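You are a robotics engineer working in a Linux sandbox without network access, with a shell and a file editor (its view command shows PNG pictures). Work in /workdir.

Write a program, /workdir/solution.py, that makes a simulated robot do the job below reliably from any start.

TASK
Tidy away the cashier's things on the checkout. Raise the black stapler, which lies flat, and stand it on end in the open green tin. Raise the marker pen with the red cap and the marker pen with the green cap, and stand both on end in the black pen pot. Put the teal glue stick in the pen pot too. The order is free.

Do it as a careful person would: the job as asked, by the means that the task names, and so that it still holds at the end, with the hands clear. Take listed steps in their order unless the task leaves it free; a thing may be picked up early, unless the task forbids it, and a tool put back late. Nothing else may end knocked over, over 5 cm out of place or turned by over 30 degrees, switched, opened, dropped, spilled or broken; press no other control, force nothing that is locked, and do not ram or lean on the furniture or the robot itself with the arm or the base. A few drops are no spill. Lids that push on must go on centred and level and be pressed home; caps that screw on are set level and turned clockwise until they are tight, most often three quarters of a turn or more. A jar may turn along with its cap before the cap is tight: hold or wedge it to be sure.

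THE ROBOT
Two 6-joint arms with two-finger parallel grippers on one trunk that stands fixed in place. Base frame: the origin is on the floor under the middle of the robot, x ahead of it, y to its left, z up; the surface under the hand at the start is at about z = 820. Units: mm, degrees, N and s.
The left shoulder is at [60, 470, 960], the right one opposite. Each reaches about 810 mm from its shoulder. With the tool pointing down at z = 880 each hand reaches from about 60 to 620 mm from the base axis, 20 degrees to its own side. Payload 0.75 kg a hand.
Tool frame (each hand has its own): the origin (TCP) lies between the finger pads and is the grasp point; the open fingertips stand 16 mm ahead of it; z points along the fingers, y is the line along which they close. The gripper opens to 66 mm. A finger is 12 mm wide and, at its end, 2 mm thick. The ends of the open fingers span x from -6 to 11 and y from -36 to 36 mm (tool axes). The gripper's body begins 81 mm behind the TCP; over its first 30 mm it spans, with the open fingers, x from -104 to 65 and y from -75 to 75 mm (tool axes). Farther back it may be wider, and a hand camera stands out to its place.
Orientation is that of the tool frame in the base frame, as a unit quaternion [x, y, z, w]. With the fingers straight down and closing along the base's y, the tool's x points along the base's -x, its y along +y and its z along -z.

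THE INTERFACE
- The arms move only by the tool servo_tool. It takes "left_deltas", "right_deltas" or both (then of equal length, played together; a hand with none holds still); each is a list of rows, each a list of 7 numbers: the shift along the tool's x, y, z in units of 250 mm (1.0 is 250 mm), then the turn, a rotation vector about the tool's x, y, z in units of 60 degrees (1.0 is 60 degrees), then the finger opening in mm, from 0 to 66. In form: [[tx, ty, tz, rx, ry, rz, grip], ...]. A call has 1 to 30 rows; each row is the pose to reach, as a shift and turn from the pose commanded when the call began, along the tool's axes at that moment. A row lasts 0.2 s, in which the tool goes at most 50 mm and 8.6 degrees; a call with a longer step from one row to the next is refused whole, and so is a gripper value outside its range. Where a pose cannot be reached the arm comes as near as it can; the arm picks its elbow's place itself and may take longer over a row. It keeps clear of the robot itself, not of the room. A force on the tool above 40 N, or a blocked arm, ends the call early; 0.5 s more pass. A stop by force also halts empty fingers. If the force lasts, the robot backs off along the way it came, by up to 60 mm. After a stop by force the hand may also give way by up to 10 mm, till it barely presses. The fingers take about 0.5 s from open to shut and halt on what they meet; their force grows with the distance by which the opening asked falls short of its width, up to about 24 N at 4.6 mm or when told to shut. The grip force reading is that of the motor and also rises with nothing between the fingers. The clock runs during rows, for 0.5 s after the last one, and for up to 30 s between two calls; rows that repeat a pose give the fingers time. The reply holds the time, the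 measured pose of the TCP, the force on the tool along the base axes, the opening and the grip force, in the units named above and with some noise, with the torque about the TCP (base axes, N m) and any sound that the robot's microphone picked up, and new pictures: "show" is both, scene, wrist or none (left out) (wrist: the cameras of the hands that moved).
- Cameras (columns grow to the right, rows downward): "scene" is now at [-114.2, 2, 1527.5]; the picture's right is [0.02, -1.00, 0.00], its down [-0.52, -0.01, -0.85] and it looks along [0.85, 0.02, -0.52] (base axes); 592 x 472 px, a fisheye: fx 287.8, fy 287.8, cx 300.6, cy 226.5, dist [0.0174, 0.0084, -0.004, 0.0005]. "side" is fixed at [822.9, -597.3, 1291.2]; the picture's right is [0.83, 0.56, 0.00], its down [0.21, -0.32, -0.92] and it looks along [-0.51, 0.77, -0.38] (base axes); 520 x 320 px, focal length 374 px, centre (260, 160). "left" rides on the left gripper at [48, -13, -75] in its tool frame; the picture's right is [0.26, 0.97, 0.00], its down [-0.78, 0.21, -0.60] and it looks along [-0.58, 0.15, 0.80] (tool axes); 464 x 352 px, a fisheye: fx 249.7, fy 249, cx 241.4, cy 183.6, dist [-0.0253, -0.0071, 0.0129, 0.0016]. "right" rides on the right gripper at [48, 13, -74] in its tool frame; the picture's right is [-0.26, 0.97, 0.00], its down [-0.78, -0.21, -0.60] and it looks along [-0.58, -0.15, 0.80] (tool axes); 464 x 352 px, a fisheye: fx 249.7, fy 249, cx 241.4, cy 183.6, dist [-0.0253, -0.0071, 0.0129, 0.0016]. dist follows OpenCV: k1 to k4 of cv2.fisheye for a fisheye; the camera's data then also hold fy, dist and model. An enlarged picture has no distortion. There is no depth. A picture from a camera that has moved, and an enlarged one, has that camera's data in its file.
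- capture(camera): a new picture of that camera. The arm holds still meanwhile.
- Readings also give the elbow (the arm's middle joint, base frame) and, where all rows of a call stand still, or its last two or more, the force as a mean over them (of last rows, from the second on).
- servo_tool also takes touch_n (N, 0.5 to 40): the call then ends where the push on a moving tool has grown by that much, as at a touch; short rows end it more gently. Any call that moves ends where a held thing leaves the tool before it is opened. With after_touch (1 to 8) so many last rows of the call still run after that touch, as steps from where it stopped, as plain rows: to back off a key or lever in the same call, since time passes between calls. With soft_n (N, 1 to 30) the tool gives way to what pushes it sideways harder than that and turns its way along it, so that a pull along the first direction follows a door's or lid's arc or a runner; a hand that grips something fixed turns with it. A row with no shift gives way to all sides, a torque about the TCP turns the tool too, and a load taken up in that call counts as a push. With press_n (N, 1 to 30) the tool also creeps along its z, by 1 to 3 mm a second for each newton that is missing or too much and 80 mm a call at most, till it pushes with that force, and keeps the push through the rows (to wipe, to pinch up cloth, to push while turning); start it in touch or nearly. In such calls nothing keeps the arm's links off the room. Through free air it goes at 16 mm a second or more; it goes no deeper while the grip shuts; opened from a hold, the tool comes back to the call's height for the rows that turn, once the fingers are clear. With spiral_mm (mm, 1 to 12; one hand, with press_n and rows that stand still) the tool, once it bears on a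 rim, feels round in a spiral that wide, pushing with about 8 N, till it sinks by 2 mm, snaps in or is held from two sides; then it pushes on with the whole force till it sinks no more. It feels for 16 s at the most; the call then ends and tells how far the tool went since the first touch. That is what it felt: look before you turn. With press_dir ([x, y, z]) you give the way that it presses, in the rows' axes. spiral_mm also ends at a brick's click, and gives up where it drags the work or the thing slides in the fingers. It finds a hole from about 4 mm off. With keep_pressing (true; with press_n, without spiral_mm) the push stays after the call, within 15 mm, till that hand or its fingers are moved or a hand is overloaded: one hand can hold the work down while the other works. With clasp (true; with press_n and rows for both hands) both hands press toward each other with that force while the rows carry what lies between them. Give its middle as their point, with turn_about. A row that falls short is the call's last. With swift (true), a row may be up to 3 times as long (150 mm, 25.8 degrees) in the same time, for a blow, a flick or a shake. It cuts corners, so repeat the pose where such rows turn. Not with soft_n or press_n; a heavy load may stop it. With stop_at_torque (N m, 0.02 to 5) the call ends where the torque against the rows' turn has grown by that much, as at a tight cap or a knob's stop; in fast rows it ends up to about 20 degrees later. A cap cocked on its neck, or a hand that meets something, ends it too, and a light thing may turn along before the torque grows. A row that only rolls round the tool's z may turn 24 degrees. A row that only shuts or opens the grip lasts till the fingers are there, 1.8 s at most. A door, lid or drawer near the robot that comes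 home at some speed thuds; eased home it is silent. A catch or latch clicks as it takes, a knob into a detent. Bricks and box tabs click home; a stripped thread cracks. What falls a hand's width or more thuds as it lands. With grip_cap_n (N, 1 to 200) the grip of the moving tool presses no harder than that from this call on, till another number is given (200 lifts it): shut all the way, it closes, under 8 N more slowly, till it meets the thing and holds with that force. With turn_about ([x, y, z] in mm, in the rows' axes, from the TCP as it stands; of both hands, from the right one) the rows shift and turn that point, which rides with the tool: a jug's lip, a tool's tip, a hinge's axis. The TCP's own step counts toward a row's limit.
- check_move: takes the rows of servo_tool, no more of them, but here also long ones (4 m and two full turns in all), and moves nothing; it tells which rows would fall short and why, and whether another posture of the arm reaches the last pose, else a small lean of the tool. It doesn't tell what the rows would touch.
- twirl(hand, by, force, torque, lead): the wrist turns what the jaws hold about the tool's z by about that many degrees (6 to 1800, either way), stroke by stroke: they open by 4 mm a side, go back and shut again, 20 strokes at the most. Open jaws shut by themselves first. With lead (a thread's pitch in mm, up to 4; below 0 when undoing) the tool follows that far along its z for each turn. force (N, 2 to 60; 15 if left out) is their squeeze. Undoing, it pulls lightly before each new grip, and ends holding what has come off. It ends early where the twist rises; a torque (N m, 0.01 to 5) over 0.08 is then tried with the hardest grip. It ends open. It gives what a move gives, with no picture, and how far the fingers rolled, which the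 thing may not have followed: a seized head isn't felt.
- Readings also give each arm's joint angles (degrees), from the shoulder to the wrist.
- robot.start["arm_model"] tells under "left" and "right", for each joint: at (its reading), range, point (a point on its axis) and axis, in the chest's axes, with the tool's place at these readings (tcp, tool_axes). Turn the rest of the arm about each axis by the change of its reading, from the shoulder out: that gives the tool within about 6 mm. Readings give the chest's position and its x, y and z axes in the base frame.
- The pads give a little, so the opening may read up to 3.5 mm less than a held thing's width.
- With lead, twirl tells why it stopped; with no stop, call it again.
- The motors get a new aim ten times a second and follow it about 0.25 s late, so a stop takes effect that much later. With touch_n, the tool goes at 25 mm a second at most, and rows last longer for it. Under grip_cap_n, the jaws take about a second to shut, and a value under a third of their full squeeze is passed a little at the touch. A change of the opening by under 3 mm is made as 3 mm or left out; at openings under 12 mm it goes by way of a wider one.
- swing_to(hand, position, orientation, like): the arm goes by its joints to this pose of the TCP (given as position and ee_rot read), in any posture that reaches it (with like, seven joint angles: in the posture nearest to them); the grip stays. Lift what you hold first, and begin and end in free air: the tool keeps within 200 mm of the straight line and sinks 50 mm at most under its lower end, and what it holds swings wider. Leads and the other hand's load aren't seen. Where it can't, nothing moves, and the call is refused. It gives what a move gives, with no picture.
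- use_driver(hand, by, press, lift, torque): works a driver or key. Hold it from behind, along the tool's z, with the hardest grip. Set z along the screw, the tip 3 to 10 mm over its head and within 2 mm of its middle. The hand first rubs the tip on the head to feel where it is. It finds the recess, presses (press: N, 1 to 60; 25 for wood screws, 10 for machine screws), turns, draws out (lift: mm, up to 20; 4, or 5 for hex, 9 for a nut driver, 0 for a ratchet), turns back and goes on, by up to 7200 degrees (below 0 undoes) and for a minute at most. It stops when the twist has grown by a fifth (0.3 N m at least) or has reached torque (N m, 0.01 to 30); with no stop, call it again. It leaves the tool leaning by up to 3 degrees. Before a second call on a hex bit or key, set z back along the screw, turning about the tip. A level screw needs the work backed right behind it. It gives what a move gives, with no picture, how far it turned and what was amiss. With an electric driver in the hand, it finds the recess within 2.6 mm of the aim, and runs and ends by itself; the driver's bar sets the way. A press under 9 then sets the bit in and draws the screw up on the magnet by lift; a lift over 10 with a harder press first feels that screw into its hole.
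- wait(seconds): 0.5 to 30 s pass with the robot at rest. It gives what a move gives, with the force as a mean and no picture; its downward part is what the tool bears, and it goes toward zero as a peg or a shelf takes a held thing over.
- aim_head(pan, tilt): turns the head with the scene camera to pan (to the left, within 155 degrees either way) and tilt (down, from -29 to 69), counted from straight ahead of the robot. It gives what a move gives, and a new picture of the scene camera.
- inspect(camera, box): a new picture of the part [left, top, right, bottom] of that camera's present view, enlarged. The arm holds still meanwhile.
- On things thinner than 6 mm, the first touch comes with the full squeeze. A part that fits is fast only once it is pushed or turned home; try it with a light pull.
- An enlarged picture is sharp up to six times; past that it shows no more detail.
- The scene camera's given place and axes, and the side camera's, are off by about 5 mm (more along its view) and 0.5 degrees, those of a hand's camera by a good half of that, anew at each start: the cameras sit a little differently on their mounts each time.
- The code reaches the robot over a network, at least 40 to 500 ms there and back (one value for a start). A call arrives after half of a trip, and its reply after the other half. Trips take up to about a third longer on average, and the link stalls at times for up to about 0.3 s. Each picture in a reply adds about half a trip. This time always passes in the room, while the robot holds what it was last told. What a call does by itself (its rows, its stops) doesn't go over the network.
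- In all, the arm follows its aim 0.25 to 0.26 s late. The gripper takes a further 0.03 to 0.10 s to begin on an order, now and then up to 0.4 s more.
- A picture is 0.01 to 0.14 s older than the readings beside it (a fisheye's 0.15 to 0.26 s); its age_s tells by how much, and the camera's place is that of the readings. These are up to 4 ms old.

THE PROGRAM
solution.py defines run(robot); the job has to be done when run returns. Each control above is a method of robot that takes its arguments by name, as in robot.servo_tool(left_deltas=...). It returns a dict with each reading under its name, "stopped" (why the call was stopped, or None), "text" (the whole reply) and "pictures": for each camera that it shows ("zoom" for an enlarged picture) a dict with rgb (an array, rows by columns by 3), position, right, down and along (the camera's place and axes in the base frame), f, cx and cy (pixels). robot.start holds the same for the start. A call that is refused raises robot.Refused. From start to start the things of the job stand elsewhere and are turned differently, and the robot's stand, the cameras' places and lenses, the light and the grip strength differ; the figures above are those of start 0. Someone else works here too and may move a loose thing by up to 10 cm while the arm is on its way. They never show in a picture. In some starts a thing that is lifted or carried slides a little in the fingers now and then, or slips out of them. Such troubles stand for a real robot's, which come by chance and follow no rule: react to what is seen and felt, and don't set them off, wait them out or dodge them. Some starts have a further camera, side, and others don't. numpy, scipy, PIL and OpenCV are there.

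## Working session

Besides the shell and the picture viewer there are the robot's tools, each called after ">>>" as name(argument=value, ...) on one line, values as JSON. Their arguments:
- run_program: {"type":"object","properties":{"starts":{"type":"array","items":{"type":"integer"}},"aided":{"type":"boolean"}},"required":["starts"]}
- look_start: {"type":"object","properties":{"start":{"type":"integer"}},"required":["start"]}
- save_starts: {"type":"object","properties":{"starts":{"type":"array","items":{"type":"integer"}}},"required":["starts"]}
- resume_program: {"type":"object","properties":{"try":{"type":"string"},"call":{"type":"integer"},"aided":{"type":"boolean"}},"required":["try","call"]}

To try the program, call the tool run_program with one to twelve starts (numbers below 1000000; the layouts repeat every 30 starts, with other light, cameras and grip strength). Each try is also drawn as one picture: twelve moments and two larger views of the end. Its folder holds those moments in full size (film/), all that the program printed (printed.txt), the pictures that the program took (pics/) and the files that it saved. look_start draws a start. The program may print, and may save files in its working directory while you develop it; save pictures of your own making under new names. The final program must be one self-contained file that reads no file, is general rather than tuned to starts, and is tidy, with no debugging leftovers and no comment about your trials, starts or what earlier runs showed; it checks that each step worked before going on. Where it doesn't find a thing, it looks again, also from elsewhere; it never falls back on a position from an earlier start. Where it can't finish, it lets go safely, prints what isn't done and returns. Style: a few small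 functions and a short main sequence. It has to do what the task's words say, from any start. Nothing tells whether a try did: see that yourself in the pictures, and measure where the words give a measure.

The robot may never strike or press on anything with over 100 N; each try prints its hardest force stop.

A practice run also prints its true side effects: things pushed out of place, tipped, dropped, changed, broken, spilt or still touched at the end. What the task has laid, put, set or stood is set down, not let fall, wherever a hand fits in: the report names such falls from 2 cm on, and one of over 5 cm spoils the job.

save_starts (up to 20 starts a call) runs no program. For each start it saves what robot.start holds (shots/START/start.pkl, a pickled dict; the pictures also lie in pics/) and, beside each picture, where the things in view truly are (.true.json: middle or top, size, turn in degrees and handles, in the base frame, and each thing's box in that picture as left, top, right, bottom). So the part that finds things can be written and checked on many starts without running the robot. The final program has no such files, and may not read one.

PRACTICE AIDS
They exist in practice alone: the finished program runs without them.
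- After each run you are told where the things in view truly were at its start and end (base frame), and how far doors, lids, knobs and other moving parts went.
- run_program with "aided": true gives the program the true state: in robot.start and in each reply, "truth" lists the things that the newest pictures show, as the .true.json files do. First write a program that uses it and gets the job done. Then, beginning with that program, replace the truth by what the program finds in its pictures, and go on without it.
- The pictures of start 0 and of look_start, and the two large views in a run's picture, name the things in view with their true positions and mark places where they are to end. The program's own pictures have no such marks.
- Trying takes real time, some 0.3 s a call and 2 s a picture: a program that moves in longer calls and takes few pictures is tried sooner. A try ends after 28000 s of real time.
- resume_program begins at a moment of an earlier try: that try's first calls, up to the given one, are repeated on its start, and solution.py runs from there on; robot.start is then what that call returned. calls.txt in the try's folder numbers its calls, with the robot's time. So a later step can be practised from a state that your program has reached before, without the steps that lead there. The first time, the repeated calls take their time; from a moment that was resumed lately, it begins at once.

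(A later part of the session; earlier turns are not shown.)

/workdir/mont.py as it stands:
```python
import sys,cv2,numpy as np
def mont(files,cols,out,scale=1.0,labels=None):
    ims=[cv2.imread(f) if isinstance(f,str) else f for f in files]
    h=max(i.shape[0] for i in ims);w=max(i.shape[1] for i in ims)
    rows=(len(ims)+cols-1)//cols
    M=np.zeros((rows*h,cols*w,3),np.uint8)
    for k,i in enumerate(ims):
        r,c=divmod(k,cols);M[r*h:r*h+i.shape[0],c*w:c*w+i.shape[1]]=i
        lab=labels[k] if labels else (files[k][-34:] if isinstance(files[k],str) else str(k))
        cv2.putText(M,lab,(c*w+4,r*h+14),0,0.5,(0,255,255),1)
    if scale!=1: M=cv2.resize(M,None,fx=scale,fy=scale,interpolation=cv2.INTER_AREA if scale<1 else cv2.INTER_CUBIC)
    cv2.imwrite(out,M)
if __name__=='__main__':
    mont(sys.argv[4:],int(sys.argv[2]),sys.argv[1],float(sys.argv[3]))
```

View /workdir/view/a.png

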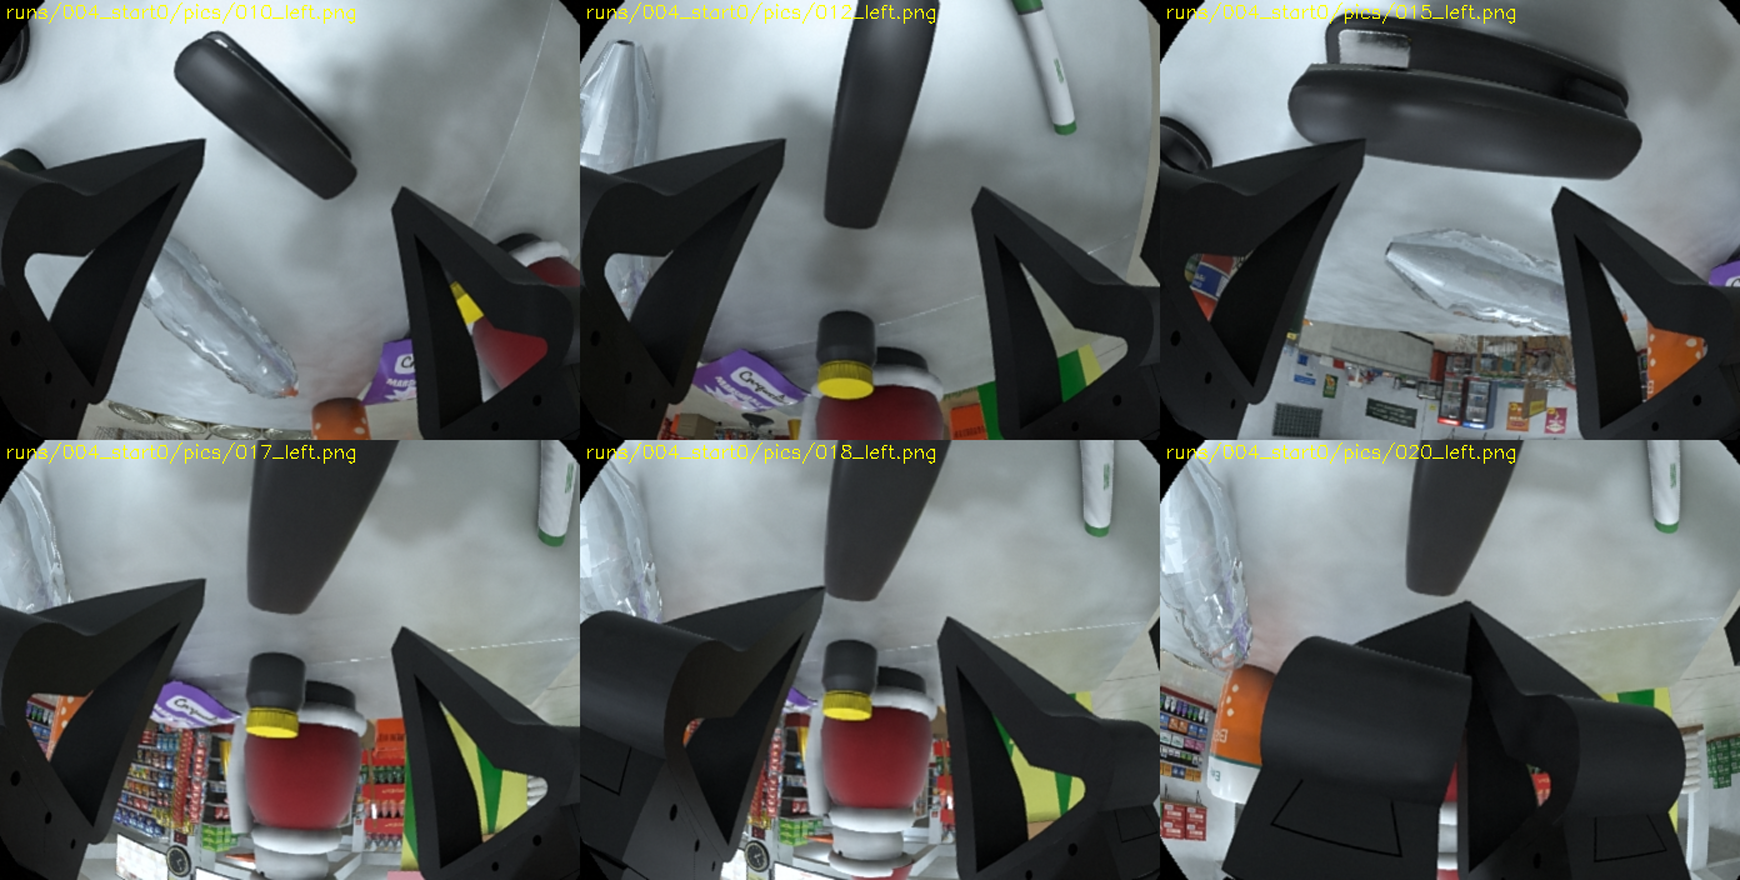

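```bash
cd /workdir; cat > lib0.py <<'E'
import pickle, numpy as np
from scipy.spatial.transform import Rotation as Rot
np.set_printoptions(precision=1,suppress=True,linewidth=160)
LOG=[]
def Rx(a): c,s=np.cos(np.radians(a)),np.sin(np.radians(a)); return np.array([[1,0,0],[0,c,-s],[0,s,c]])
def Ry(a): c,s=np.cos(np.radians(a)),np.sin(np.radians(a)); return np.array([[c,0,s],[0,1,0],[-s,0,c]])
def Rz(a): c,s=np.cos(np.radians(a)),np.sin(np.radians(a)); return np.array([[c,-s,0],[s,c,0],[0,0,1]])
def rv(R): return Rot.from_matrix(R).as_rotvec(degrees=True)
def rm(v): return Rot.from_rotvec(v,degrees=True).as_matrix()
def down(yaw=0,tilt=0): return Rz(yaw)@Ry(180-tilt)
UP=np.array([59.5,0,300.]);FORE=300.;HAND=199.8
LO=np.array([-175,-104,2,-175,-105,-175.]);HI=np.array([175,70,178,175,126,175.])
def sgn(h): return np.array([1,1,1,1,1,1.]) if h=='right' else np.array([-1,1,1,-1,1,-1.])
def sh(h): return np.array([60,470. if h=='left' else -470.,960])
def fk(h,q):
    q=q*sgn(h);R=Rz(q[0])@Ry(q[1]);p=sh(h)+R@UP
    R=R@Ry(q[2]);p=p+R[:,2]*FORE;R=R@Rz(q[3])@Ry(q[4])@Rz(q[5])
    return p+R[:,2]*HAND,R
def ik(h,p,R,like=None):
    w=p-R[:,2]*HAND-sh(h);a=np.linalg.norm(UP);off=np.degrees(np.arctan2(UP[0],UP[2]))
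    d=np.linalg.norm(w);c=(d*d-a*a-FORE**2)/(2*a*FORE)
    if abs(c)>1: return None
    b=np.arccos(c);q1=np.degrees(np.arctan2(w[1],w[0]))
    q2=np.degrees(np.arctan2(np.hypot(w[0],w[1]),w[2])-np.arctan2(FORE*np.sin(b),a+FORE*c))-off
    q3=np.degrees(b)+off
    M=(Rz(q1)@Ry(q2+q3)).T@R;out=[]
    for s in(1,-1):
        q=np.r_[q1,q2,q3,np.degrees([np.arctan2(s*M[1,2],s*M[0,2]),s*np.arccos(np.clip(M[2,2],-1,1)),np.arctan2(s*M[2,1],-s*M[2,0])])]*sgn(h)
        if (q>LO).all() and (q<HI).all(): out.append(q)
    if not out: return None
    return min(out,key=lambda q:np.abs(q-(like if like is not None else [0,0,0,0,90,0])).sum())
class Arm:
    def __init__(s,robot,h):
        s.robot=robot;s.h=h;s.read(robot.start);s.cp,s.cR=s.p,s.R;s.grip=66
    def read(s,r,tag=None):
        h=s.h;s.r=r;s.p=np.array(r[h+'_position'],float);s.R=Rot.from_quat(r[h+'_ee_rot']).as_matrix();s.q=np.delete(r[h+'_joint angles'],2)
        if tag: LOG.append(dict(tag=tag,h=h,r=r,cp=s.cp,cR=s.cR))
        return r
    def swing(s,p,R,tag='swing'):
        p=np.array(p,float);q=ik(s.h,p,R,s.q)
        r=s.robot.swing_to(hand=s.h,position=list(p),orientation=list(Rot.from_matrix(R).as_quat()),like=list(np.insert(q,2,0)))
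        s.cp,s.cR=p,R;return s.read(r,tag)
    def line(s,p,R=None,grip=None,step=20,hold=0,tag='line',**kw):
        R=s.cR if R is None else R;p=np.array(p,float)
        if grip is not None: s.grip=grip
        d=s.cR.T@(p-s.cp);w=rv(s.cR.T@R);n=int(max(1,np.ceil(np.linalg.norm(d)/step),np.ceil(np.linalg.norm(w)/6)))
        rows=[list(d*k/n/250)+list(w*k/n/60)+[s.grip] for k in list(range(1,n+1))+[n]*hold]
        r=s.robot.servo_tool(**{s.h+'_deltas':rows},**kw)
        s.cp,s.cR=p,R;return s.read(r,tag)
    def settle(s,p,R,n=4):
        for i in range(n):
            s.line(s.cp+p-s.p,R@s.R.T@s.cR,tag='settle')
E
cat > exp1.py <<'E'
def run(robot):
    L=Arm(robot,'left');Rr=Arm(robot,'right')
    Rr.swing([260,-470,1130],down())
    robot.aim_head(pan=0,tilt=40)
    st=[t for t in robot.start['truth'] if t['name']=='stapler'][0]
    for p,R in(([400,250,1000],down(0,0)),([520,0,1080],down(-30,45))):
        L.swing(p,R)
        for ax in range(3):
            for d in [5]*7+[-5]*14+[5]*7:
                L.line(L.cp+np.eye(3)[ax]*d,tag=f'hyst{ax}')
        for d in [1]*6+[-1]*12+[1]*6:
            L.line(L.cp,L.cR@Rz(d),tag='hyst3')
    c=np.array(st['centre']);R=down(st['yaw'])
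    L.swing(c+[0,0,120],R);L.settle(c+[0,0,100],R)
    L.read(robot.capture(camera='left'),'pic')
    L.line(L.cp+[0,0,-70]);L.settle(c+[0,0,28],R);print(L.p-c)
    L.line(L.cp,grip=0,hold=3,show='wrist',tag='pic');print(L.r['left_gripper_width'],L.r['truth'])
    L.line(L.cp+[0,0,150])
    rng=np.random.default_rng(0);k=0
    while k<24:
        p=np.array([rng.uniform(300,520),rng.uniform(-50,350),rng.uniform(1050,1120)])
        R=down(rng.uniform(-90,30),rng.uniform(0,60))@Rz(rng.choice([0,180])+rng.uniform(-30,30))
        q=ik('left',p,R,L.q)
        if q is None or q[4]<15: continue
        try: L.swing(p,R)
        except robot.Refused: continue
        L.read(robot.wait(seconds=0.5))
        L.read(robot.capture(camera='scene'),'held');k+=1
    pickle.dump(LOG,open('log.pkl','wb'))
E
cat lib0.py exp1.py > solution.py
```

```text
(no output)
```

>>> run_program(starts=[0], aided=true)

```text
start 0: the program crashed; ended at 185 s after 226 calls; force stops 6, the hardest at 40 N; side effects: grounds tin tipped; grounds tin was pushed out of place; picture: runs/005_start0/film.png
truly, at the start (base frame, mm): stapler middle [484.0, 264.0, 836.0], turned 57.0 degrees; marker pen middle [370.0, 255.0, 829.0], turned -82.0 degrees; pot of pens top [436.0, -7.0, 824.0], turned 14.0 degrees; marker pen middle [591.0, -138.0, 829.0], turned -95.0 degrees; glue stick middle [432.0, -165.0, 868.0], turned -113.0 degrees; pen pot middle [436.0, -7.0, 869.0], turned 14.0 degrees; stapler arm middle [485.0, 265.0, 861.0], turned to -0.0 degrees (shut 0.0, open 9.0); coffee tin middle [590.0, 9.0, 875.0], turned -69.0 degrees
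truly, at the end (base frame, mm): stapler middle [484.0, 264.0, 836.0], turned 57.0 degrees; grounds tin top [491.0, 93.0, 865.0], turned 175.0 degrees; marker pen middle [370.0, 255.0, 829.0], turned -82.0 degrees; pot of pens top [436.0, -7.0, 824.0], turned 14.0 degrees; marker pen middle [591.0, -138.0, 829.0], turned -95.0 degrees; glue stick middle [432.0, -165.0, 868.0], turned -113.0 degrees; stapler arm middle [484.0, 265.0, 861.0], turned to -0.0 degrees (shut 0.0, open 9.0); coffee tin middle [495.0, 144.0, 865.0], turned 175.0 degrees; shoe polish jar middle [593.0, 467.0, 857.0], turned 1.0 degrees; produce bag roll middle [739.0, 280.0, 856.0], turned 37.0 degrees; pen pot middle [436.0, -7.0, 869.0], turned 14.0 degrees; snowman figure middle [628.0, 585.0, 987.0], turned 1.0 degrees; snack bag middle [788.0, 533.0, 844.0], turned 101.0 degrees; food tin middle [592.0, -549.0, 875.0], turned -69.0 degrees; tea box middle [609.0, -418.0, 860.0], turned -77.0 degrees
truly, parts that move: stapler arm turns from 0 (shut) to 9 (open) degrees: -0 at the start, -0 to -0 on the way, -0 at the end; checkout second drawer slides from 0 (shut) to 640 (open) mm: 0 at the start, 0 to 0 on the way, 0 at the end
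Traceback (most recent call last):
  File "solution.py", line 67, in run
    L.read(robot.capture(camera='left'),'pic')
    ~~~~~~^^^^^^^^^^^^^^^^^^^^^^^^^^^^^^^^^^^^
  File "solution.py", line 36, in read
    h=s.h;s.r=r;s.p=np.array(r[h+'_position'],float);s.R=Rot.from_quat(r[h+'_ee_rot']).as_matrix();s.q=np.delete(r[h+'_joint angles'],2)
                             ~^^^^^^^^^^^^^^^
KeyError: 'left_position'
```

View /workdir/runs/005_start0/film.png

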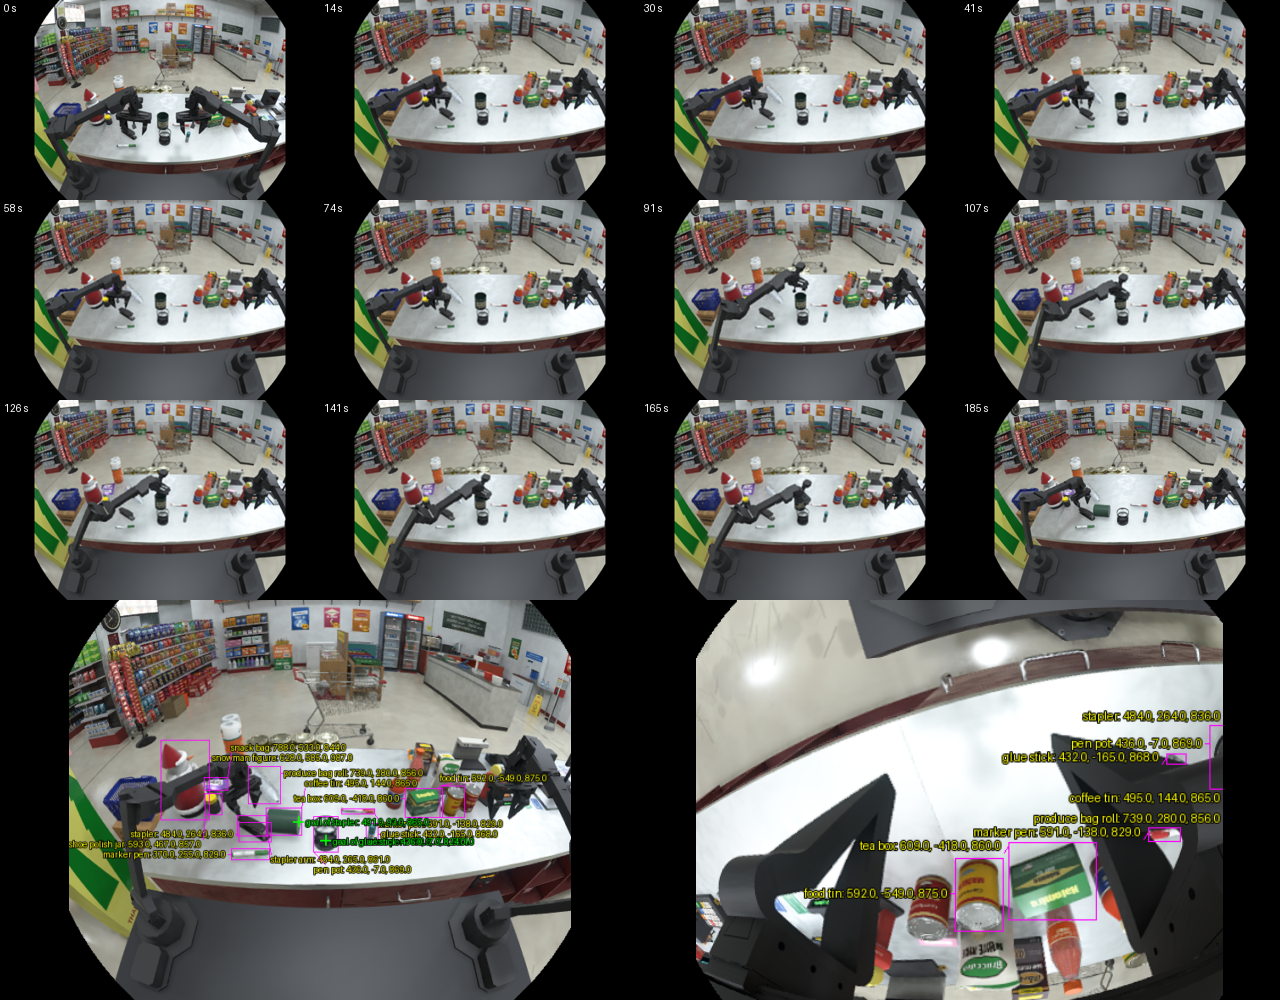

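```bash
cd /workdir; grep -v "servo_tool$" runs/005_start0/calls.txt | cut -c1-200; sed -n '110,120p;215,226p' runs/005_start0/calls.txt
```

```text
1 2.0 s swing_to
2 3.1 s aim_head
3 4.5 s swing_to
112 90.9 s swing_to
221 181.3 s swing_to
226 184.7 s capture
110 88.4 s servo_tool
111 89.2 s servo_tool
112 90.9 s swing_to
113 91.7 s servo_tool
114 92.5 s servo_tool
115 93.2 s servo_tool
116 94.0 s servo_tool
117 94.8 s servo_tool
118 95.6 s servo_tool
119 96.5 s servo_tool
120 97.2 s servo_tool
215 175.5 s servo_tool
216 176.3 s servo_tool
217 177.2 s servo_tool
218 178.2 s servo_tool
219 178.9 s servo_tool
220 179.7 s servo_tool
221 181.3 s swing_to
222 182.3 s servo_tool
223 183.1 s servo_tool
224 183.8 s servo_tool
225 184.6 s servo_tool
226 184.7 s capture
```

```bash
cd /workdir; cat > exp1.py <<'E'
def main(robot):
    L=Arm(robot,'left');Rr=Arm(robot,'right')
    Rr.swing([260,-470,1130],down())
    for p,R in(([400,250,1050],down(0,0)),([460,100,1130],down(-30,45))):
        L.swing(p,R)
        for d in [0]*4+[5]*6+[-5]*10+[0]*3:
            L.line(L.cp+[0,0,d],tag=f'hyst')
            print(L.cp,L.p-L.cp,rv(L.R@L.cR.T),L.q-ik('left',L.cp,L.cR,L.q),L.r['stopped'],L.r['left_wrist_force'])
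            if L.p[2]<1000: break
def run(robot):
    try: main(robot)
    finally: pickle.dump(LOG,open('log.pkl','wb'))
E
cat lib0.py exp1.py > solution.py
```

```text
(no output)
```

>>> run_program(starts=[0])

```text
start 0: the program ran to its end; ended at 41 s after 49 calls; force stops 0; side effects: none; picture: runs/006_start0/film.png
truly, at the start (base frame, mm): stapler middle [484.0, 264.0, 836.0], turned 57.0 degrees; marker pen middle [370.0, 255.0, 829.0], turned -82.0 degrees; pot of pens top [436.0, -7.0, 824.0], turned 14.0 degrees; marker pen middle [591.0, -138.0, 829.0], turned -95.0 degrees; glue stick middle [432.0, -165.0, 868.0], turned -113.0 degrees; pen pot middle [436.0, -7.0, 869.0], turned 14.0 degrees; stapler arm middle [485.0, 265.0, 861.0], turned to -0.0 degrees (shut 0.0, open 9.0); coffee tin middle [590.0, 9.0, 875.0], turned -69.0 degrees
truly, at the end (base frame, mm): stapler middle [484.0, 264.0, 836.0], turned 57.0 degrees; marker pen middle [370.0, 255.0, 829.0], turned -82.0 degrees; pot of pens top [436.0, -7.0, 824.0], turned 14.0 degrees; marker pen middle [591.0, -138.0, 829.0], turned -95.0 degrees; glue stick middle [432.0, -165.0, 868.0], turned -113.0 degrees; pen pot middle [436.0, -7.0, 869.0], turned 14.0 degrees; coffee tin middle [590.0, 9.0, 875.0], turned -69.0 degrees; stapler arm middle [485.0, 265.0, 861.0], turned to -0.0 degrees (shut 0.0, open 9.0); produce bag roll middle [710.0, 255.0, 856.0], turned 39.0 degrees; food tin middle [592.0, -549.0, 875.0], turned -69.0 degrees; tea box middle [609.0, -418.0, 860.0], turned -77.0 degrees; shoe polish jar middle [593.0, 467.0, 857.0], turned 1.0 degrees
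truly, parts that move: stapler arm turns from 0 (shut) to 9 (open) degrees: -0 at the start, -0 to -0 on the way, -0 at the end
e [6.4, -4.2, 6.8]
[ 460.  100. 1130.] [-0.6  2.3 -9.7] [1.  1.3 0.5] [-0.1  0.4  0.6  0.1  0.7  0.3] None [-11.4, 13.8, -8.5]
[ 460.  100. 1130.] [-0.6  2.3 -9.7] [1.  1.3 0.5] [-0.1  0.4  0.6  0.1  0.7  0.3] None [-12.3, 13.4, -7.2]
[ 460.  100. 1130.] [-0.6  2.3 -9.7] [1.  1.3 0.5] [-0.1  0.4  0.6  0.1  0.7  0.3] None [-12.2, 13.2, -8.2]
[ 460.  100. 1130.] [-0.6  2.3 -9.7] [1.  1.3 0.5] [-0.1  0.4  0.6  0.1  0.7  0.3] None [-12.1, 12.6, -7.0]
[ 460.  100. 1135.] [ 0.   1.8 -8.8] [0.8 0.8 0.4] [-0.1  0.4  0.7 -0.1  0.2  0.2] None [-13.0, 14.6, -10.0]
[ 460.  100. 1140.] [ 0.4  1.4 -9.7] [0.8 0.8 0.4] [-0.1  0.3  0.9 -0.1  0.1  0.3] None [-11.9, 14.2, -11.0]
[ 460.  100. 1145.] [ 0.7  1.  -8.5] [0.8 0.8 0.4] [-0.1  0.4  0.5 -0.1  0.3  0.2] None [-12.4, 14.5, -11.1]
[ 460.  100. 1150.] [ 0.5  1.5 -8.1] [0.8 0.8 0.4] [-0.1  0.3  0.6 -0.2  0.3  0.3] None [-12.1, 13.9, -12.0]
[ 460.  100. 1155.] [ 0.5  1.5 -9. ] [0.8 0.8 0.4] [-0.1  0.3  0.8 -0.2  0.2  0.4] None [-12.2, 15.1, -11.7]
[ 460.  100. 1160.] [ 0.4  1.6 -8.8] [0.8 0.8 0.4] [-0.1  0.3  0.9 -0.3  0.2  0.4] None [-12.2, 14.8, -11.9]
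[ 460.  100. 1155.] [ 1.   0.3 -3.4] [0.5 0.5 0.3] [-0.1  0.5 -0.3 -0.1  0.6  0.1] None [2.6, -3.3, 8.9]
[ 460.  100. 1150.] [ 1.2 -0.5 -5.8] [0.7 0.7 0.1] [-0.1  0.6 -0.3  0.   0.6 -0.1] None [4.8, -4.0, 9.7]
[ 460.  100. 1145.] [ 1.3 -0.4 -9.3] [1.  0.8 0.1] [-0.1  0.9 -0.1  0.   0.7 -0.2] None [7.6, -6.2, 8.2]
[ 460.  100. 1140.] [ 2.  -0.7 -9.1] [0.9 0.9 0.3] [-0.1  1.  -0.2  0.   0.7 -0.1] None [7.2, -6.8, 8.8]
[ 460.  100. 1135.] [  2.   -1.1 -11.2] [1.1 1.1 0.1] [-0.1  1.2 -0.2  0.1  0.6 -0.1] None [7.6, -8.6, 9.2]
[ 460.  100. 1130.] [  2.3  -1.4 -12.1] [1.2 1.2 0.1] [-0.1  1.3 -0.2  0.1  0.6 -0.1] None [9.2, -8.7, 7.9]
[ 460.  100. 1125.] [  1.9  -0.8 -14.2] [1.3 1.4 0.1] [-0.1  1.3 -0.   0.1  0.6 -0.2] None [9.9, -9.3, 8.5]
[ 460.  100. 1120.] [  2.5  -1.7 -12.3] [1.3 1.2 0.2] [-0.1  1.4 -0.4  0.1  0.8 -0.2] None [8.9, -8.7, 7.2]
[ 460.  100. 1115.] [  2.4  -1.2 -13.5] [1.3 1.3 0.2] [-0.1  1.4 -0.3  0.   0.7 -0. ] None [10.2, -8.8, 7.7]
[ 460.  100. 1110.] [  2.3  -1.4 -13.7] [1.4 1.3 0.2] [-0.1  1.6 -0.4  0.1  0.7 -0.1] None [10.8, -10.9, 7.6]
[ 460.  100. 1110.] [  2.4  -1.5 -13.6] [1.3 1.3 0.2] [-0.1  1.6 -0.3  0.1  0.7 -0.1] None [7.7, -7.4, 6.1]
[ 460.  100. 1110.] [  2.4  -1.5 -13.6] [1.3 1.3 0.2] [-0.1  1.6 -0.3  0.1  0.7 -0.1] None [8.1, -8.4, 7.4]
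[ 460.  100. 1110.] [  2.4  -1.5 -13.6] [1.3 1.3 0.2] [-0.1  1.6 -0.3  0.1  0.7 -0.1] None [8.9, -7.9, 6.6]
```

```bash
cd /workdir; head -23 runs/006_start0/printed.txt
```

```text
[ 400.  250. 1050.] [-0.5 -1.1 -1.9] [0.1 0.3 0. ] [0.1 0.2 0.1 0.1 0.  0.1] None [2.5, -3.4, 6.6]
[ 400.  250. 1050.] [-0.5 -1.1 -1.9] [0.1 0.3 0. ] [0.1 0.2 0.1 0.1 0.  0.1] None [3.7, -2.5, 8.0]
[ 400.  250. 1050.] [-0.5 -1.1 -1.9] [0.1 0.3 0. ] [0.1 0.2 0.1 0.1 0.  0.1] None [3.2, -2.7, 7.7]
[ 400.  250. 1050.] [-0.5 -1.1 -1.9] [0.1 0.3 0. ] [0.1 0.2 0.1 0.1 0.  0.1] None [2.7, -2.7, 6.7]
[ 400.  250. 1055.] [-1.9 -0.1 -7.2] [0.3 0.7 0. ] [ 0.1  0.2  1.1  0.1 -0.5  0.1] None [-8.9, 5.1, -5.8]
[ 400.  250. 1060.] [-2.1  0.  -6.8] [0.3 0.8 0. ] [ 0.1  0.2  1.1  0.1 -0.3  0.1] None [-13.5, 8.1, -9.5]
[ 400.  250. 1065.] [-2.5  0.3 -7.2] [0.5 0.7 0. ] [ 0.1  0.   1.2  0.1 -0.5  0.1] None [-13.8, 9.3, -8.5]
[ 400.  250. 1070.] [-2.   0.9 -7.3] [0.3 0.7 0. ] [-0.  -0.   1.4  0.1 -0.7 -0. ] None [-14.2, 8.1, -9.6]
[ 400.  250. 1075.] [-2.   1.2 -6.4] [0.3 0.6 0. ] [-0.  -0.1  1.3  0.1 -0.5 -0. ] None [-14.9, 9.1, -9.9]
[ 400.  250. 1080.] [-1.4  0.7 -6.6] [0.3 0.6 0. ] [-0.  -0.   1.3  0.1 -0.6 -0. ] None [-15.3, 9.1, -10.4]
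[ 400.  250. 1075.] [-0.4  0.  -3. ] [0.1 0.5 0. ] [-0.   0.2  0.4  0.1 -0.1 -0. ] None [3.6, -3.4, 7.5]
[ 400.  250. 1070.] [-0.6  0.3 -4.6] [0.3 0.6 0. ] [-0.   0.3  0.6  0.1 -0.2 -0. ] None [6.2, -4.5, 7.3]
[ 400.  250. 1065.] [ 0.2 -0.4 -3.1] [0.2 0.3 0. ] [-0.   0.3  0.1  0.1  0.  -0. ] None [5.2, -3.5, 8.2]
[ 400.  250. 1060.] [ 0.3 -0.6 -2.6] [0.1 0.3 0. ] [-0.   0.4 -0.1  0.1  0.1 -0. ] None [4.0, -3.5, 7.7]
[ 400.  250. 1055.] [ 0.7 -0.7 -2.9] [0.1 0.3 0. ] [-0.   0.4 -0.1  0.1  0.1 -0. ] None [4.7, -3.2, 8.3]
[ 400.  250. 1050.] [ 0.5 -0.9 -2.9] [0.2 0.3 0. ] [-0.   0.4 -0.1  0.1  0.  -0. ] None [4.5, -1.9, 6.9]
[ 400.  250. 1045.] [ 0.4 -0.6 -2.6] [0.2 0.5 0.1] [-0.   0.4 -0.1  0.1  0.2 -0. ] None [4.9, -2.7, 7.1]
[ 400.  250. 1040.] [ 0.5 -0.4 -2.1] [0.2 0.5 0.1] [-0.   0.5 -0.2  0.1  0.3 -0. ] None [5.2, -3.6, 7.0]
[ 400.  250. 1035.] [ 0.3 -0.4 -2.5] [0.2 0.5 0.1] [-0.   0.5 -0.2  0.1  0.3 -0. ] None [6.0, -2.6, 8.1]
[ 400.  250. 1030.] [ 0.1 -0.4 -2.5] [0.2 0.5 0.1] [-0.   0.4 -0.   0.1  0.2 -0. ] None [5.4, -3.7, 7.2]
[ 400.  250. 1030.] [ 0.1 -0.4 -2.6] [0.2 0.5 0.1] [-0.   0.4 -0.   0.1  0.2 -0. ] None [5.6, -3.3, 6.7]
[ 400.  250. 1030.] [ 0.1 -0.4 -2.6] [0.2 0.5 0.1] [-0.   0.4 -0.   0.1  0.2 -0. ] None [5.3, -3.7, 7.5]
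[ 400.  250. 1030.] [ 0.1 -0.4 -2.6] [0.2 0.5 0.1] [-0.   0.4 -0.   0.1  0.2 -0. ] None [6.4, -4.2, 6.8]
```

```bash
cd /workdir; cat > exp1.py <<'E'
def shot(robot,A,cam,tag):
    r=robot.capture(camera=cam);LOG.append(dict(tag=tag,h=A.h,r={**A.r,**r},cp=A.cp,cR=A.cR));return r
def main(robot):
    L=Arm(robot,'left');Rr=Arm(robot,'right')
    Rr.swing([260,-470,1130],down())
    robot.aim_head(pan=0,tilt=40)
    st=[t for t in robot.start['truth'] if t['name']=='stapler'][0]
    L.swing([460,100,1080],down(-40,60))
    for d in [12]*14+[-12]*10:
        p=L.cp+d*np.array([.766,-.643,0])
        q=ik('left',p,L.cR,L.q)
        if q is None or q[2]<28: continue
        L.line(p,tag=f'stretch')
        print(round(np.linalg.norm(p-L.cR[:,2]*HAND-sh('left'))),L.q[2],L.p-L.cp,L.r['stopped'],L.r['left_wrist_force'])
        if L.r['stopped']: print(L.r['text'][:400]);break
    c=np.array(st['centre']);R=down(st['yaw'])
    L.swing(c+[0,0,200],R);L.line(c+[0,0,100]);L.settle(c+[0,0,100],R,2)
    shot(robot,L,'left','pic')
    L.line(L.cp+[0,0,-70]);L.settle(c+[0,0,28],R,2);print(L.p-c)
    L.line(L.cp,grip=0,hold=3,show='wrist',tag='pic');print(L.r['left_gripper_width'])
    L.line(L.cp+[0,0,200])
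    rng=np.random.default_rng(0);k=0
    while k<24:
        p=np.array([rng.uniform(300,520),rng.uniform(-50,350),rng.uniform(1070,1120)])
        R=down(rng.uniform(-90,30),rng.uniform(0,60))@Rz(rng.choice([0,180])+rng.uniform(-30,30))
        q=ik('left',p,R,L.q)
        if q is None or q[4]<15 or q[2]<55: continue
        try: L.swing(p,R)
        except robot.Refused: continue
        L.read(robot.wait(seconds=0.5))
        shot(robot,L,'left','held');k+=1
def run(robot):
    try: main(robot)
    finally: pickle.dump(LOG,open('log.pkl','wb'))
E
cat lib0.py exp1.py > solution.py
```

```text
(no output)
```

>>> run_program(starts=[0], aided=true)

```text
start 0: the program ran to its end; ended at 126 s after 109 calls; force stops 0; side effects: none; picture: runs/007_start0/film.png
truly, at the start (base frame, mm): stapler middle [484.0, 264.0, 836.0], turned 57.0 degrees; marker pen middle [370.0, 255.0, 829.0], turned -82.0 degrees; pot of pens top [436.0, -7.0, 824.0], turned 14.0 degrees; marker pen middle [591.0, -138.0, 829.0], turned -95.0 degrees; glue stick middle [432.0, -165.0, 868.0], turned -113.0 degrees; pen pot middle [436.0, -7.0, 869.0], turned 14.0 degrees; stapler arm middle [485.0, 265.0, 861.0], turned to -0.0 degrees (shut 0.0, open 9.0); coffee tin middle [590.0, 9.0, 875.0], turned -69.0 degrees
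truly, at the end (base frame, mm): stapler middle [472.0, 90.0, 836.0], turned 88.0 degrees; grounds tin top [590.0, 9.0, 824.0], turned -69.0 degrees; marker pen middle [370.0, 255.0, 829.0], turned -82.0 degrees; pot of pens top [431.0, -19.0, 824.0], turned 13.0 degrees; marker pen middle [591.0, -138.0, 829.0], turned -95.0 degrees; glue stick middle [432.0, -165.0, 868.0], turned -113.0 degrees; stapler arm middle [472.0, 92.0, 861.0], turned to -0.0 degrees (shut 0.0, open 9.0); shoe polish jar middle [593.0, 467.0, 857.0], turned 1.0 degrees; snowman figure middle [628.0, 585.0, 987.0], turned 1.0 degrees; produce bag roll middle [710.0, 255.0, 856.0], turned 39.0 degrees; pen pot middle [431.0, -19.0, 869.0], turned 13.0 degrees; coffee tin middle [590.0, 9.0, 875.0], turned -69.0 degrees; food tin middle [592.0, -549.0, 875.0], turned -69.0 degrees; tea box middle [609.0, -418.0, 860.0], turned -77.0 degrees
truly, parts that move: stapler arm turns from 0 (shut) to 9 (open) degrees: -0 at the start, -0 to -0 on the way, -0 at the end
443 98.6 [-3.9  1.2 -9.7] None [-12.4, 10.9, -5.4]
453 95.7 [-3.4  1.2 -9.8] None [-12.7, 10.6, -4.8]
464 92.5 [-2.8  1.3 -9.3] None [-13.0, 11.5, -5.6]
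474 89.3 [ -2.2   0.7 -10.4] None [-13.9, 11.4, -6.6]
485 86.4 [ -2.9   2.1 -10.6] None [-13.7, 11.1, -5.9]
495 82.7 [-3.2  1.5 -9.6] None [-15.5, 12.4, -5.3]
506 79.1 [ -2.7   1.  -10.5] None [-15.1, 13.5, -5.1]
517 75.7 [ -2.3   1.9 -12.5] None [-15.5, 13.9, -5.8]
528 71.7 [ -2.7   1.3 -12.3] None [-17.2, 14.1, -6.8]
539 67.4 [ -3.    1.2 -12.9] None [-17.7, 15.1, -6.4]
550 62.6 [ -2.7   0.5 -12.7] None [-18.9, 16.6, -7.1]
561 57.7 [ -3.5   0.3 -12.6] None [-19.5, 17.6, -6.8]
572 51.5 [ -2.8  -0.7 -13.5] None [-22.8, 18.8, -8.1]
583 44.7 [ -2.5  -0.9 -13.8] None [-23.6, 21.9, -8.5]
572 49.6 [  3.   -5.  -39.4] None [25.0, -23.8, 4.6]
561 55.2 [  3.6  -4.6 -35.3] None [23.0, -21.3, 5.1]
550 60.3 [  3.9  -4.3 -34.1] None [22.3, -20.4, 5.0]
539 65.0 [  4.   -3.8 -31.9] None [19.6, -18.1, 3.6]
528 69.5 [  4.2  -3.3 -30.5] None [19.4, -17.5, 3.8]
517 74.0 [  3.7  -2.2 -29.9] None [18.0, -15.4, 2.2]
506 77.4 [  5.1  -2.5 -28.7] None [17.4, -16.0, 2.3]
495 81.1 [  4.8  -2.6 -28.5] None [16.3, -14.4, 2.4]
485 84.6 [  5.1  -2.4 -27.4] None [16.9, -14.4, 2.2]
474 87.8 [  4.7  -3.1 -26.2] None [15.2, -13.2, 2.2]
[-2.6  1.9 24.7]
32.0
```

```bash
cd /workdir; cat > an1.py <<'E'
from lib0 import *
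import sys
LOG=pickle.load(open(sys.argv[1]+'/log.pkl','rb'))
for e in LOG:
    if e['tag'] in('held','pic'):
        r=e['r'];p=np.array(r['left_position']);R=Rot.from_quat(r['left_ee_rot']).as_matrix()
        T={t['name']:t for t in r['truth']}
        q=np.delete(r['left_joint angles'],2)
        s=''
        if 'stapler arm' in T:
            a=T['stapler arm'];ax=np.array(a['axis']);u=np.array(a['handles'][0])-a['pivot']
            s=f"piv {R.T@(a['pivot']-p)} hnd {R.T@(a['handles'][0]-p)} ax {np.degrees(R.T@ax)} now {a['now']}"
        print(e['tag'],q,r['left_gripper_width'],s)
E
python3 an1.py runs/007_start0
```

```text
pic [25.7 25.  79.   0.3 76.  82.9] 66.0 piv [-57.8   0.1  89.9] hnd [41.4  0.5 58.4] ax [ -0.  -57.2  -0. ] now -0.0
pic [26.1 29.9 85.8 -0.4 65.1 83.2] 32.0 piv [-59.5  -0.5  15.1] hnd [ 40.1   3.1 -16.4] ax [ -0.3 -57.1  -6. ] now -0.0
held [ 32.1  25.8  65.   34.8  75.5 104.7] 0.0 piv [-165.1   -2.3  121.8] hnd [-68.4 -20.9 155.5] ax [ -9.4 -56.4  -4.2] now -0.0
held [ 60.4 -11.3 106.3 -31.5  78.6  83.3] 0.0 piv [  10.6 -132.3  262.4] hnd [  23.2 -226.2  219.2] ax [-45.7 -19.3  28.8] now -0.0
held [ 73.7  22.2  59.9 -32.   81.   68.6] 0.0 piv [ 20.8 179.6 283.6] hnd [ -1.2  79.2 266.9] ax [-46.4   4.6  33.4] now -0.0
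held [  17.2   -0.6   94.    -4.8   47.7 -151.1] 0.0 piv [-222.6  124.   182.8] hnd [-227.2  227.1  168.7] ax [44.4  6.9 35.6] now -0.0
held [ 40.4  -0.2 102.3 -15.6  27.4  -6.9] 0.0 piv [151.8 -78.5 154.8] hnd [  63.9 -130.9  173.8] ax [-14.9  39.2  39.1] now -0.0
held [  46.6    2.1   85.8   -9.8   75.  -174.1] 0.0 piv [ 14.9  -4.8 256.1] hnd [ 86.9  67.2 234.8] ax [ 41.  -35.5  18.5] now -0.0
held [ 63.5  -2.9 104.9 -47.6  71.2 101.9] 0.0 piv [ 96.3 -52.4 230. ] hnd [ 111.3 -147.7  191. ] ax [-34.4 -21.9  40.3] now -0.0
held [ 47.3  -3.4  98.8  20.4  57.8 153.1] 0.0 piv [ -87.  -192.7  183.4] hnd [   5.  -151.5  209.4] ax [ 21.8 -52.6   6.2] now -0.0
held [ 14.5 -19.  111.9  17.8  55.5 120. ] 0.0 piv [ 44.   79.  297.7] hnd [141.3 114.7 307.5] ax [ 15.2 -48.7  26.2] now -0.0
held [38.2 21.  59.  -4.6 69.5 13.9] 0.0 piv [162.6   9.1 199.9] hnd [114.2 -83.  196.4] ax [-45.6  23.   25.9] now -0.0
held [15.6  6.6 84.1 39.1 71.3 87.1] 0.0 piv [-97.2  54.1 245. ] hnd [ -2.8  38.7 286.1] ax [-13.  -55.1   9.2] now -0.0
held [  9.5   4.4  93.3  43.4  59.1 -92.8] 0.0 piv [  58.6 -111.1  235.5] hnd [ -36.3 -120.9  277.1] ax [ 3.  53.8 19.5] now -0.0
held [  46.4   13.7   67.    -2.1   99.  -119. ] 0.0 piv [ 98.   49.9 245.2] hnd [ 70.5 144.3 211.1] ax [54.9 16.6  1.7] now -0.0
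held [  58.4  -14.4  110.1  -27.6   71.1 -140.5] 0.0 piv [ 73.   69.7 270. ] hnd [126.7 152.9 238. ] ax [ 46.1 -18.9  28.4] now -0.0
held [ 30.9 -23.3 115.4   8.6  64.7 155.9] 0.0 piv [ 93.6 -37.7 288. ] hnd [177.3  24.1 289.4] ax [ 32.5 -44.5  15.9] now -0.0
held [41.1 13.1 66.2 -5.3 85.3 -0.7] 0.0 piv [ 21.2 -12.9 262.9] hnd [-49.3 -86.6 241.8] ax [-42.1  35.9  15.1] now -0.0
held [ 18.6 -12.  106.4   3.6  52.4 -27.6] 0.0 piv [ -16.9 -158.8  251.4] hnd [ -95.3 -227.   245.1] ax [-33.6  36.   29.4] now -0.0
held [38.6 -5.3 99.7 41.  55.5 99.4] 0.0 piv [-247.7  -65.1  159.9] hnd [-159.7  -83.9  212.2] ax [-14.8 -55.1   5.1] now -0.0
held [ 62.6   9.6  77.7 -12.6  83.3  39.5] 0.0 piv [-73.1  99.3 259.1] hnd [-117.8    9.3  232. ] ax [-51.1  20.8  15.4] now -0.0
held [ 12.    6.5  94.2  46.3  51.  -89.1] 0.0 piv [  83.6 -131.8  198.1] hnd [  -8.4 -154.   241.5] ax [-1.5 52.2 23.6] now -0.0
held [  30.4  -15.6  111.7  -34.8   43.8 -117.9] 0.0 piv [-225.6  131.6  184.1] hnd [-228.9  232.9  160.5] ax [35.1 11.4 43.9] now -0.0
held [ 59.6  18.9  76.1 -48.7  48.4  88.2] 0.0 piv [140.3 197.9 125.7] hnd [142.7  94.  130.3] ax [-34.    1.3  46.1] now -0.0
held [  32.2   10.6   76.4    0.7   91.9 -166.3] 0.0 piv [ 86.   68.4 218.3] hnd [115.2 163.7 188.2] ax [ 54.9 -16.6   0.7] now -0.0
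held [  48.7  -11.1  109.   -45.    70.2 -125.6] 0.0 piv [-58.4 219.2 187.6] hnd [-21.2 302.7 137.7] ax [43.3  3.  37.4] now -0.0
```

```bash
cd /workdir; sed -n '26,42p' runs/007_start0/calls.txt; python3 - <<'E'
from lib0 import *
LOG=pickle.load(open('runs/007_start0/log.pkl','rb'))
for e in LOG[26:38]:
    r=e['r'];print(e['tag'],r['clock'],r['left_position'],r['left_gripper_width'],r['left_grasp_force'],r['left_wrist_force'],r['stopped'],[l for l in r['text'].split('\n') if 'sound' in l or 'hear' in l or 'thud' in l])
E
ls runs/007_start0/pics/*left.png | head -4; python3 mont.py view/a.png 3 1 $(ls runs/007_start0/pics/*_left.png | sed -n 2,4p)
```

```text
26 23.8 s servo_tool
27 24.6 s servo_tool
28 26.9 s swing_to
29 28.5 s servo_tool
30 29.3 s servo_tool
31 30.1 s servo_tool
32 30.1 s capture
33 31.6 s servo_tool
34 32.3 s servo_tool
35 33.1 s servo_tool
36 34.7 s servo_tool
37 37.3 s servo_tool
38 39.1 s swing_to
39 40.1 s wait
40 40.2 s capture
41 42.4 s swing_to
42 43.4 s wait
swing 26.9 [482.2, 262.8, 1029.0] 66.0 0.2 [-20.3, 9.7, -9.5] None []
line 28.5 [482.7, 263.2, 935.8] 66.0 0.1 [4.1, -1.6, 6.0] None []
settle 29.3 [483.3, 263.5, 934.6] 66.0 0.1 [-1.8, 0.3, 3.8] None []
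settle 30.1 [485.0, 264.7, 934.2] 66.0 0.0 [3.2, -2.4, 5.3] None []
pic 30.1 [485.0, 264.7, 934.2] 66.0 0.0 [3.2, -2.4, 5.3] None []
line 31.6 [485.3, 264.5, 867.1] 66.0 0.0 [4.6, -2.7, 5.6] None []
settle 32.3 [484.5, 265.5, 862.9] 66.0 0.1 [4.8, -1.6, 6.1] None []
settle 33.1 [481.4, 265.9, 860.7] 66.0 0.1 [-15.0, 7.6, 0.5] None []
pic 34.7 [481.3, 265.2, 860.8] 32.0 23.9 [-6.7, 4.6, 2.7] None []
line 37.3 [485.0, 262.8, 1048.8] 32.0 23.6 [-13.0, 6.4, -11.8] None []
swing 39.1 [451.6, 93.3, 1040.8] 0.0 17.5 [-18.9, 11.6, -6.7] stopped (left hand): the held thing left the tool; the commanded pose is now the measured one ['heard: thud']
held 40.1 [451.9, 93.8, 1040.4] 0.0 17.4 [-19.3, 10.5, -6.8] None []
runs/007_start0/pics/000_left.png
runs/007_start0/pics/036_left.png
runs/007_start0/pics/041_left.png
runs/007_start0/pics/046_left.png
```

View /workdir/view/a.png

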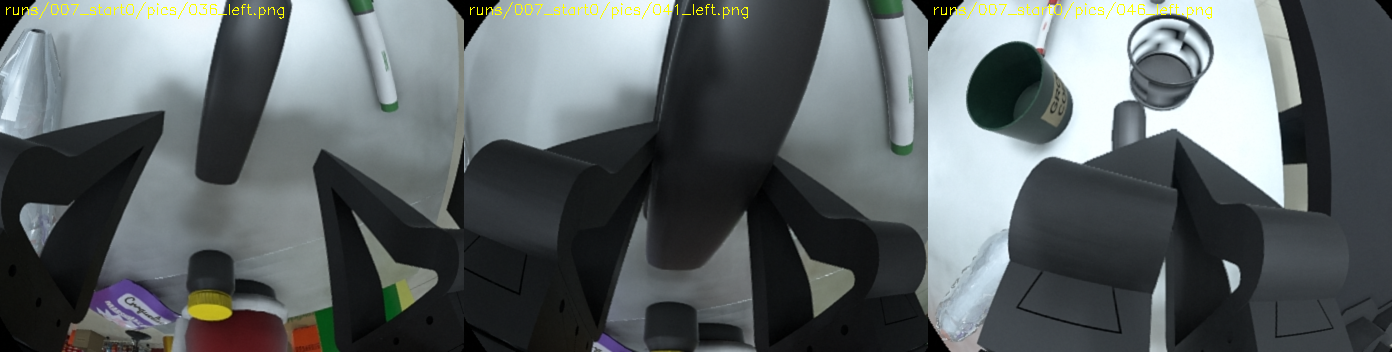

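```bash
cd /workdir; python3 - <<'E'
s=open('lib0.py').read()
s=s.replace("""        s.cp,s.cR=p,R;return s.read(r,tag)
    def line""","""        return s.done(r,p,R,tag)
    def done(s,r,p,R,tag):
        s.cp,s.cR=p,R;s.read(r,tag)
        if r['stopped']:
            print('STOP',r['clock'],r['stopped']);s.cp,s.cR=s.p,s.R
        return r
    def joints(s,q,tag='joints',speed=1):
        q0=ik(s.h,s.cp,s.cR,s.q)
        n=int(np.ceil(max(np.abs(q-q0)/np.array([2.5,2.5,3,6,5,6]))/speed))+1
        P=[fk(s.h,q0+(q-q0)*k/n) for k in range(1,n+1)]
        for i in range(0,n,15):
            rows=[list(s.cR.T@(p-s.cp)/250)+list(rv(s.cR.T@R)/60)+[s.grip] for p,R in P[i:i+15]]
            r=s.robot.servo_tool(**{s.h+'_deltas':rows});s.done(r,*P[i:i+15][-1],tag)
            if r['stopped']: break
        return r
    def line""")
s=s.replace("""**kw)
        s.cp,s.cR=p,R;return s.read(r,tag)""","""**kw)
        return s.done(r,p,R,tag)""")
open('lib0.py','w').write(s)
E
cat > exp1.py <<'E'
def shot(robot,A,cam,tag):
    r=robot.capture(camera=cam);LOG.append(dict(tag=tag,h=A.h,r={**A.r,**r},cp=A.cp,cR=A.cR));return r
def pick(robot,L):
    L.line(L.cp,grip=66)
    L.swing([260,470,1130],down())
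    st=[t for t in robot.capture(camera='scene')['truth'] if t['name']=='stapler'][0]
    if st['tilt']>5: raise SystemExit
    c=np.array(st['centre']);yaw=(st['yaw']+90)%180-90;R=down(yaw)
    L.swing(c+[0,0,200],R);L.line(c+[0,0,100]);L.settle(c+[0,0,100],R,2)
    L.line(L.cp+[0,0,-70]);L.settle(c+[0,0,24],R,2)
    shot(robot,L,'left','pic')
    L.line(L.cp,grip=0,hold=3,show='wrist',tag='pic')
    L.line(L.cp+[0,0,220])
    shot(robot,L,'left','held')
def main(robot):
    L=Arm(robot,'left');Rr=Arm(robot,'right')
    Rr.swing([260,-470,1130],down())
    robot.aim_head(pan=0,tilt=40)
    rng=np.random.default_rng(0);k=0;picks=0
    while k<16:
        if not 20<L.r['left_gripper_width']<45:
            picks+=1
            if picks>3: break
            pick(robot,L)
        p=np.array([rng.uniform(300,520),rng.uniform(-50,300),rng.uniform(1070,1120)])
        R=down(rng.uniform(-90,30),rng.uniform(0,60))@Rz(rng.choice([0,180])+rng.uniform(-30,30))
        q=ik('left',p,R,L.q)
        if q is None or q[4]<25 or q[2]<58: continue
        L.joints(q)
        shot(robot,L,'left','held');k+=1
def run(robot):
    try: main(robot)
    finally: pickle.dump(LOG,open('log.pkl','wb'))
E
cat lib0.py exp1.py > solution.py
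```

```text
(no output)
```

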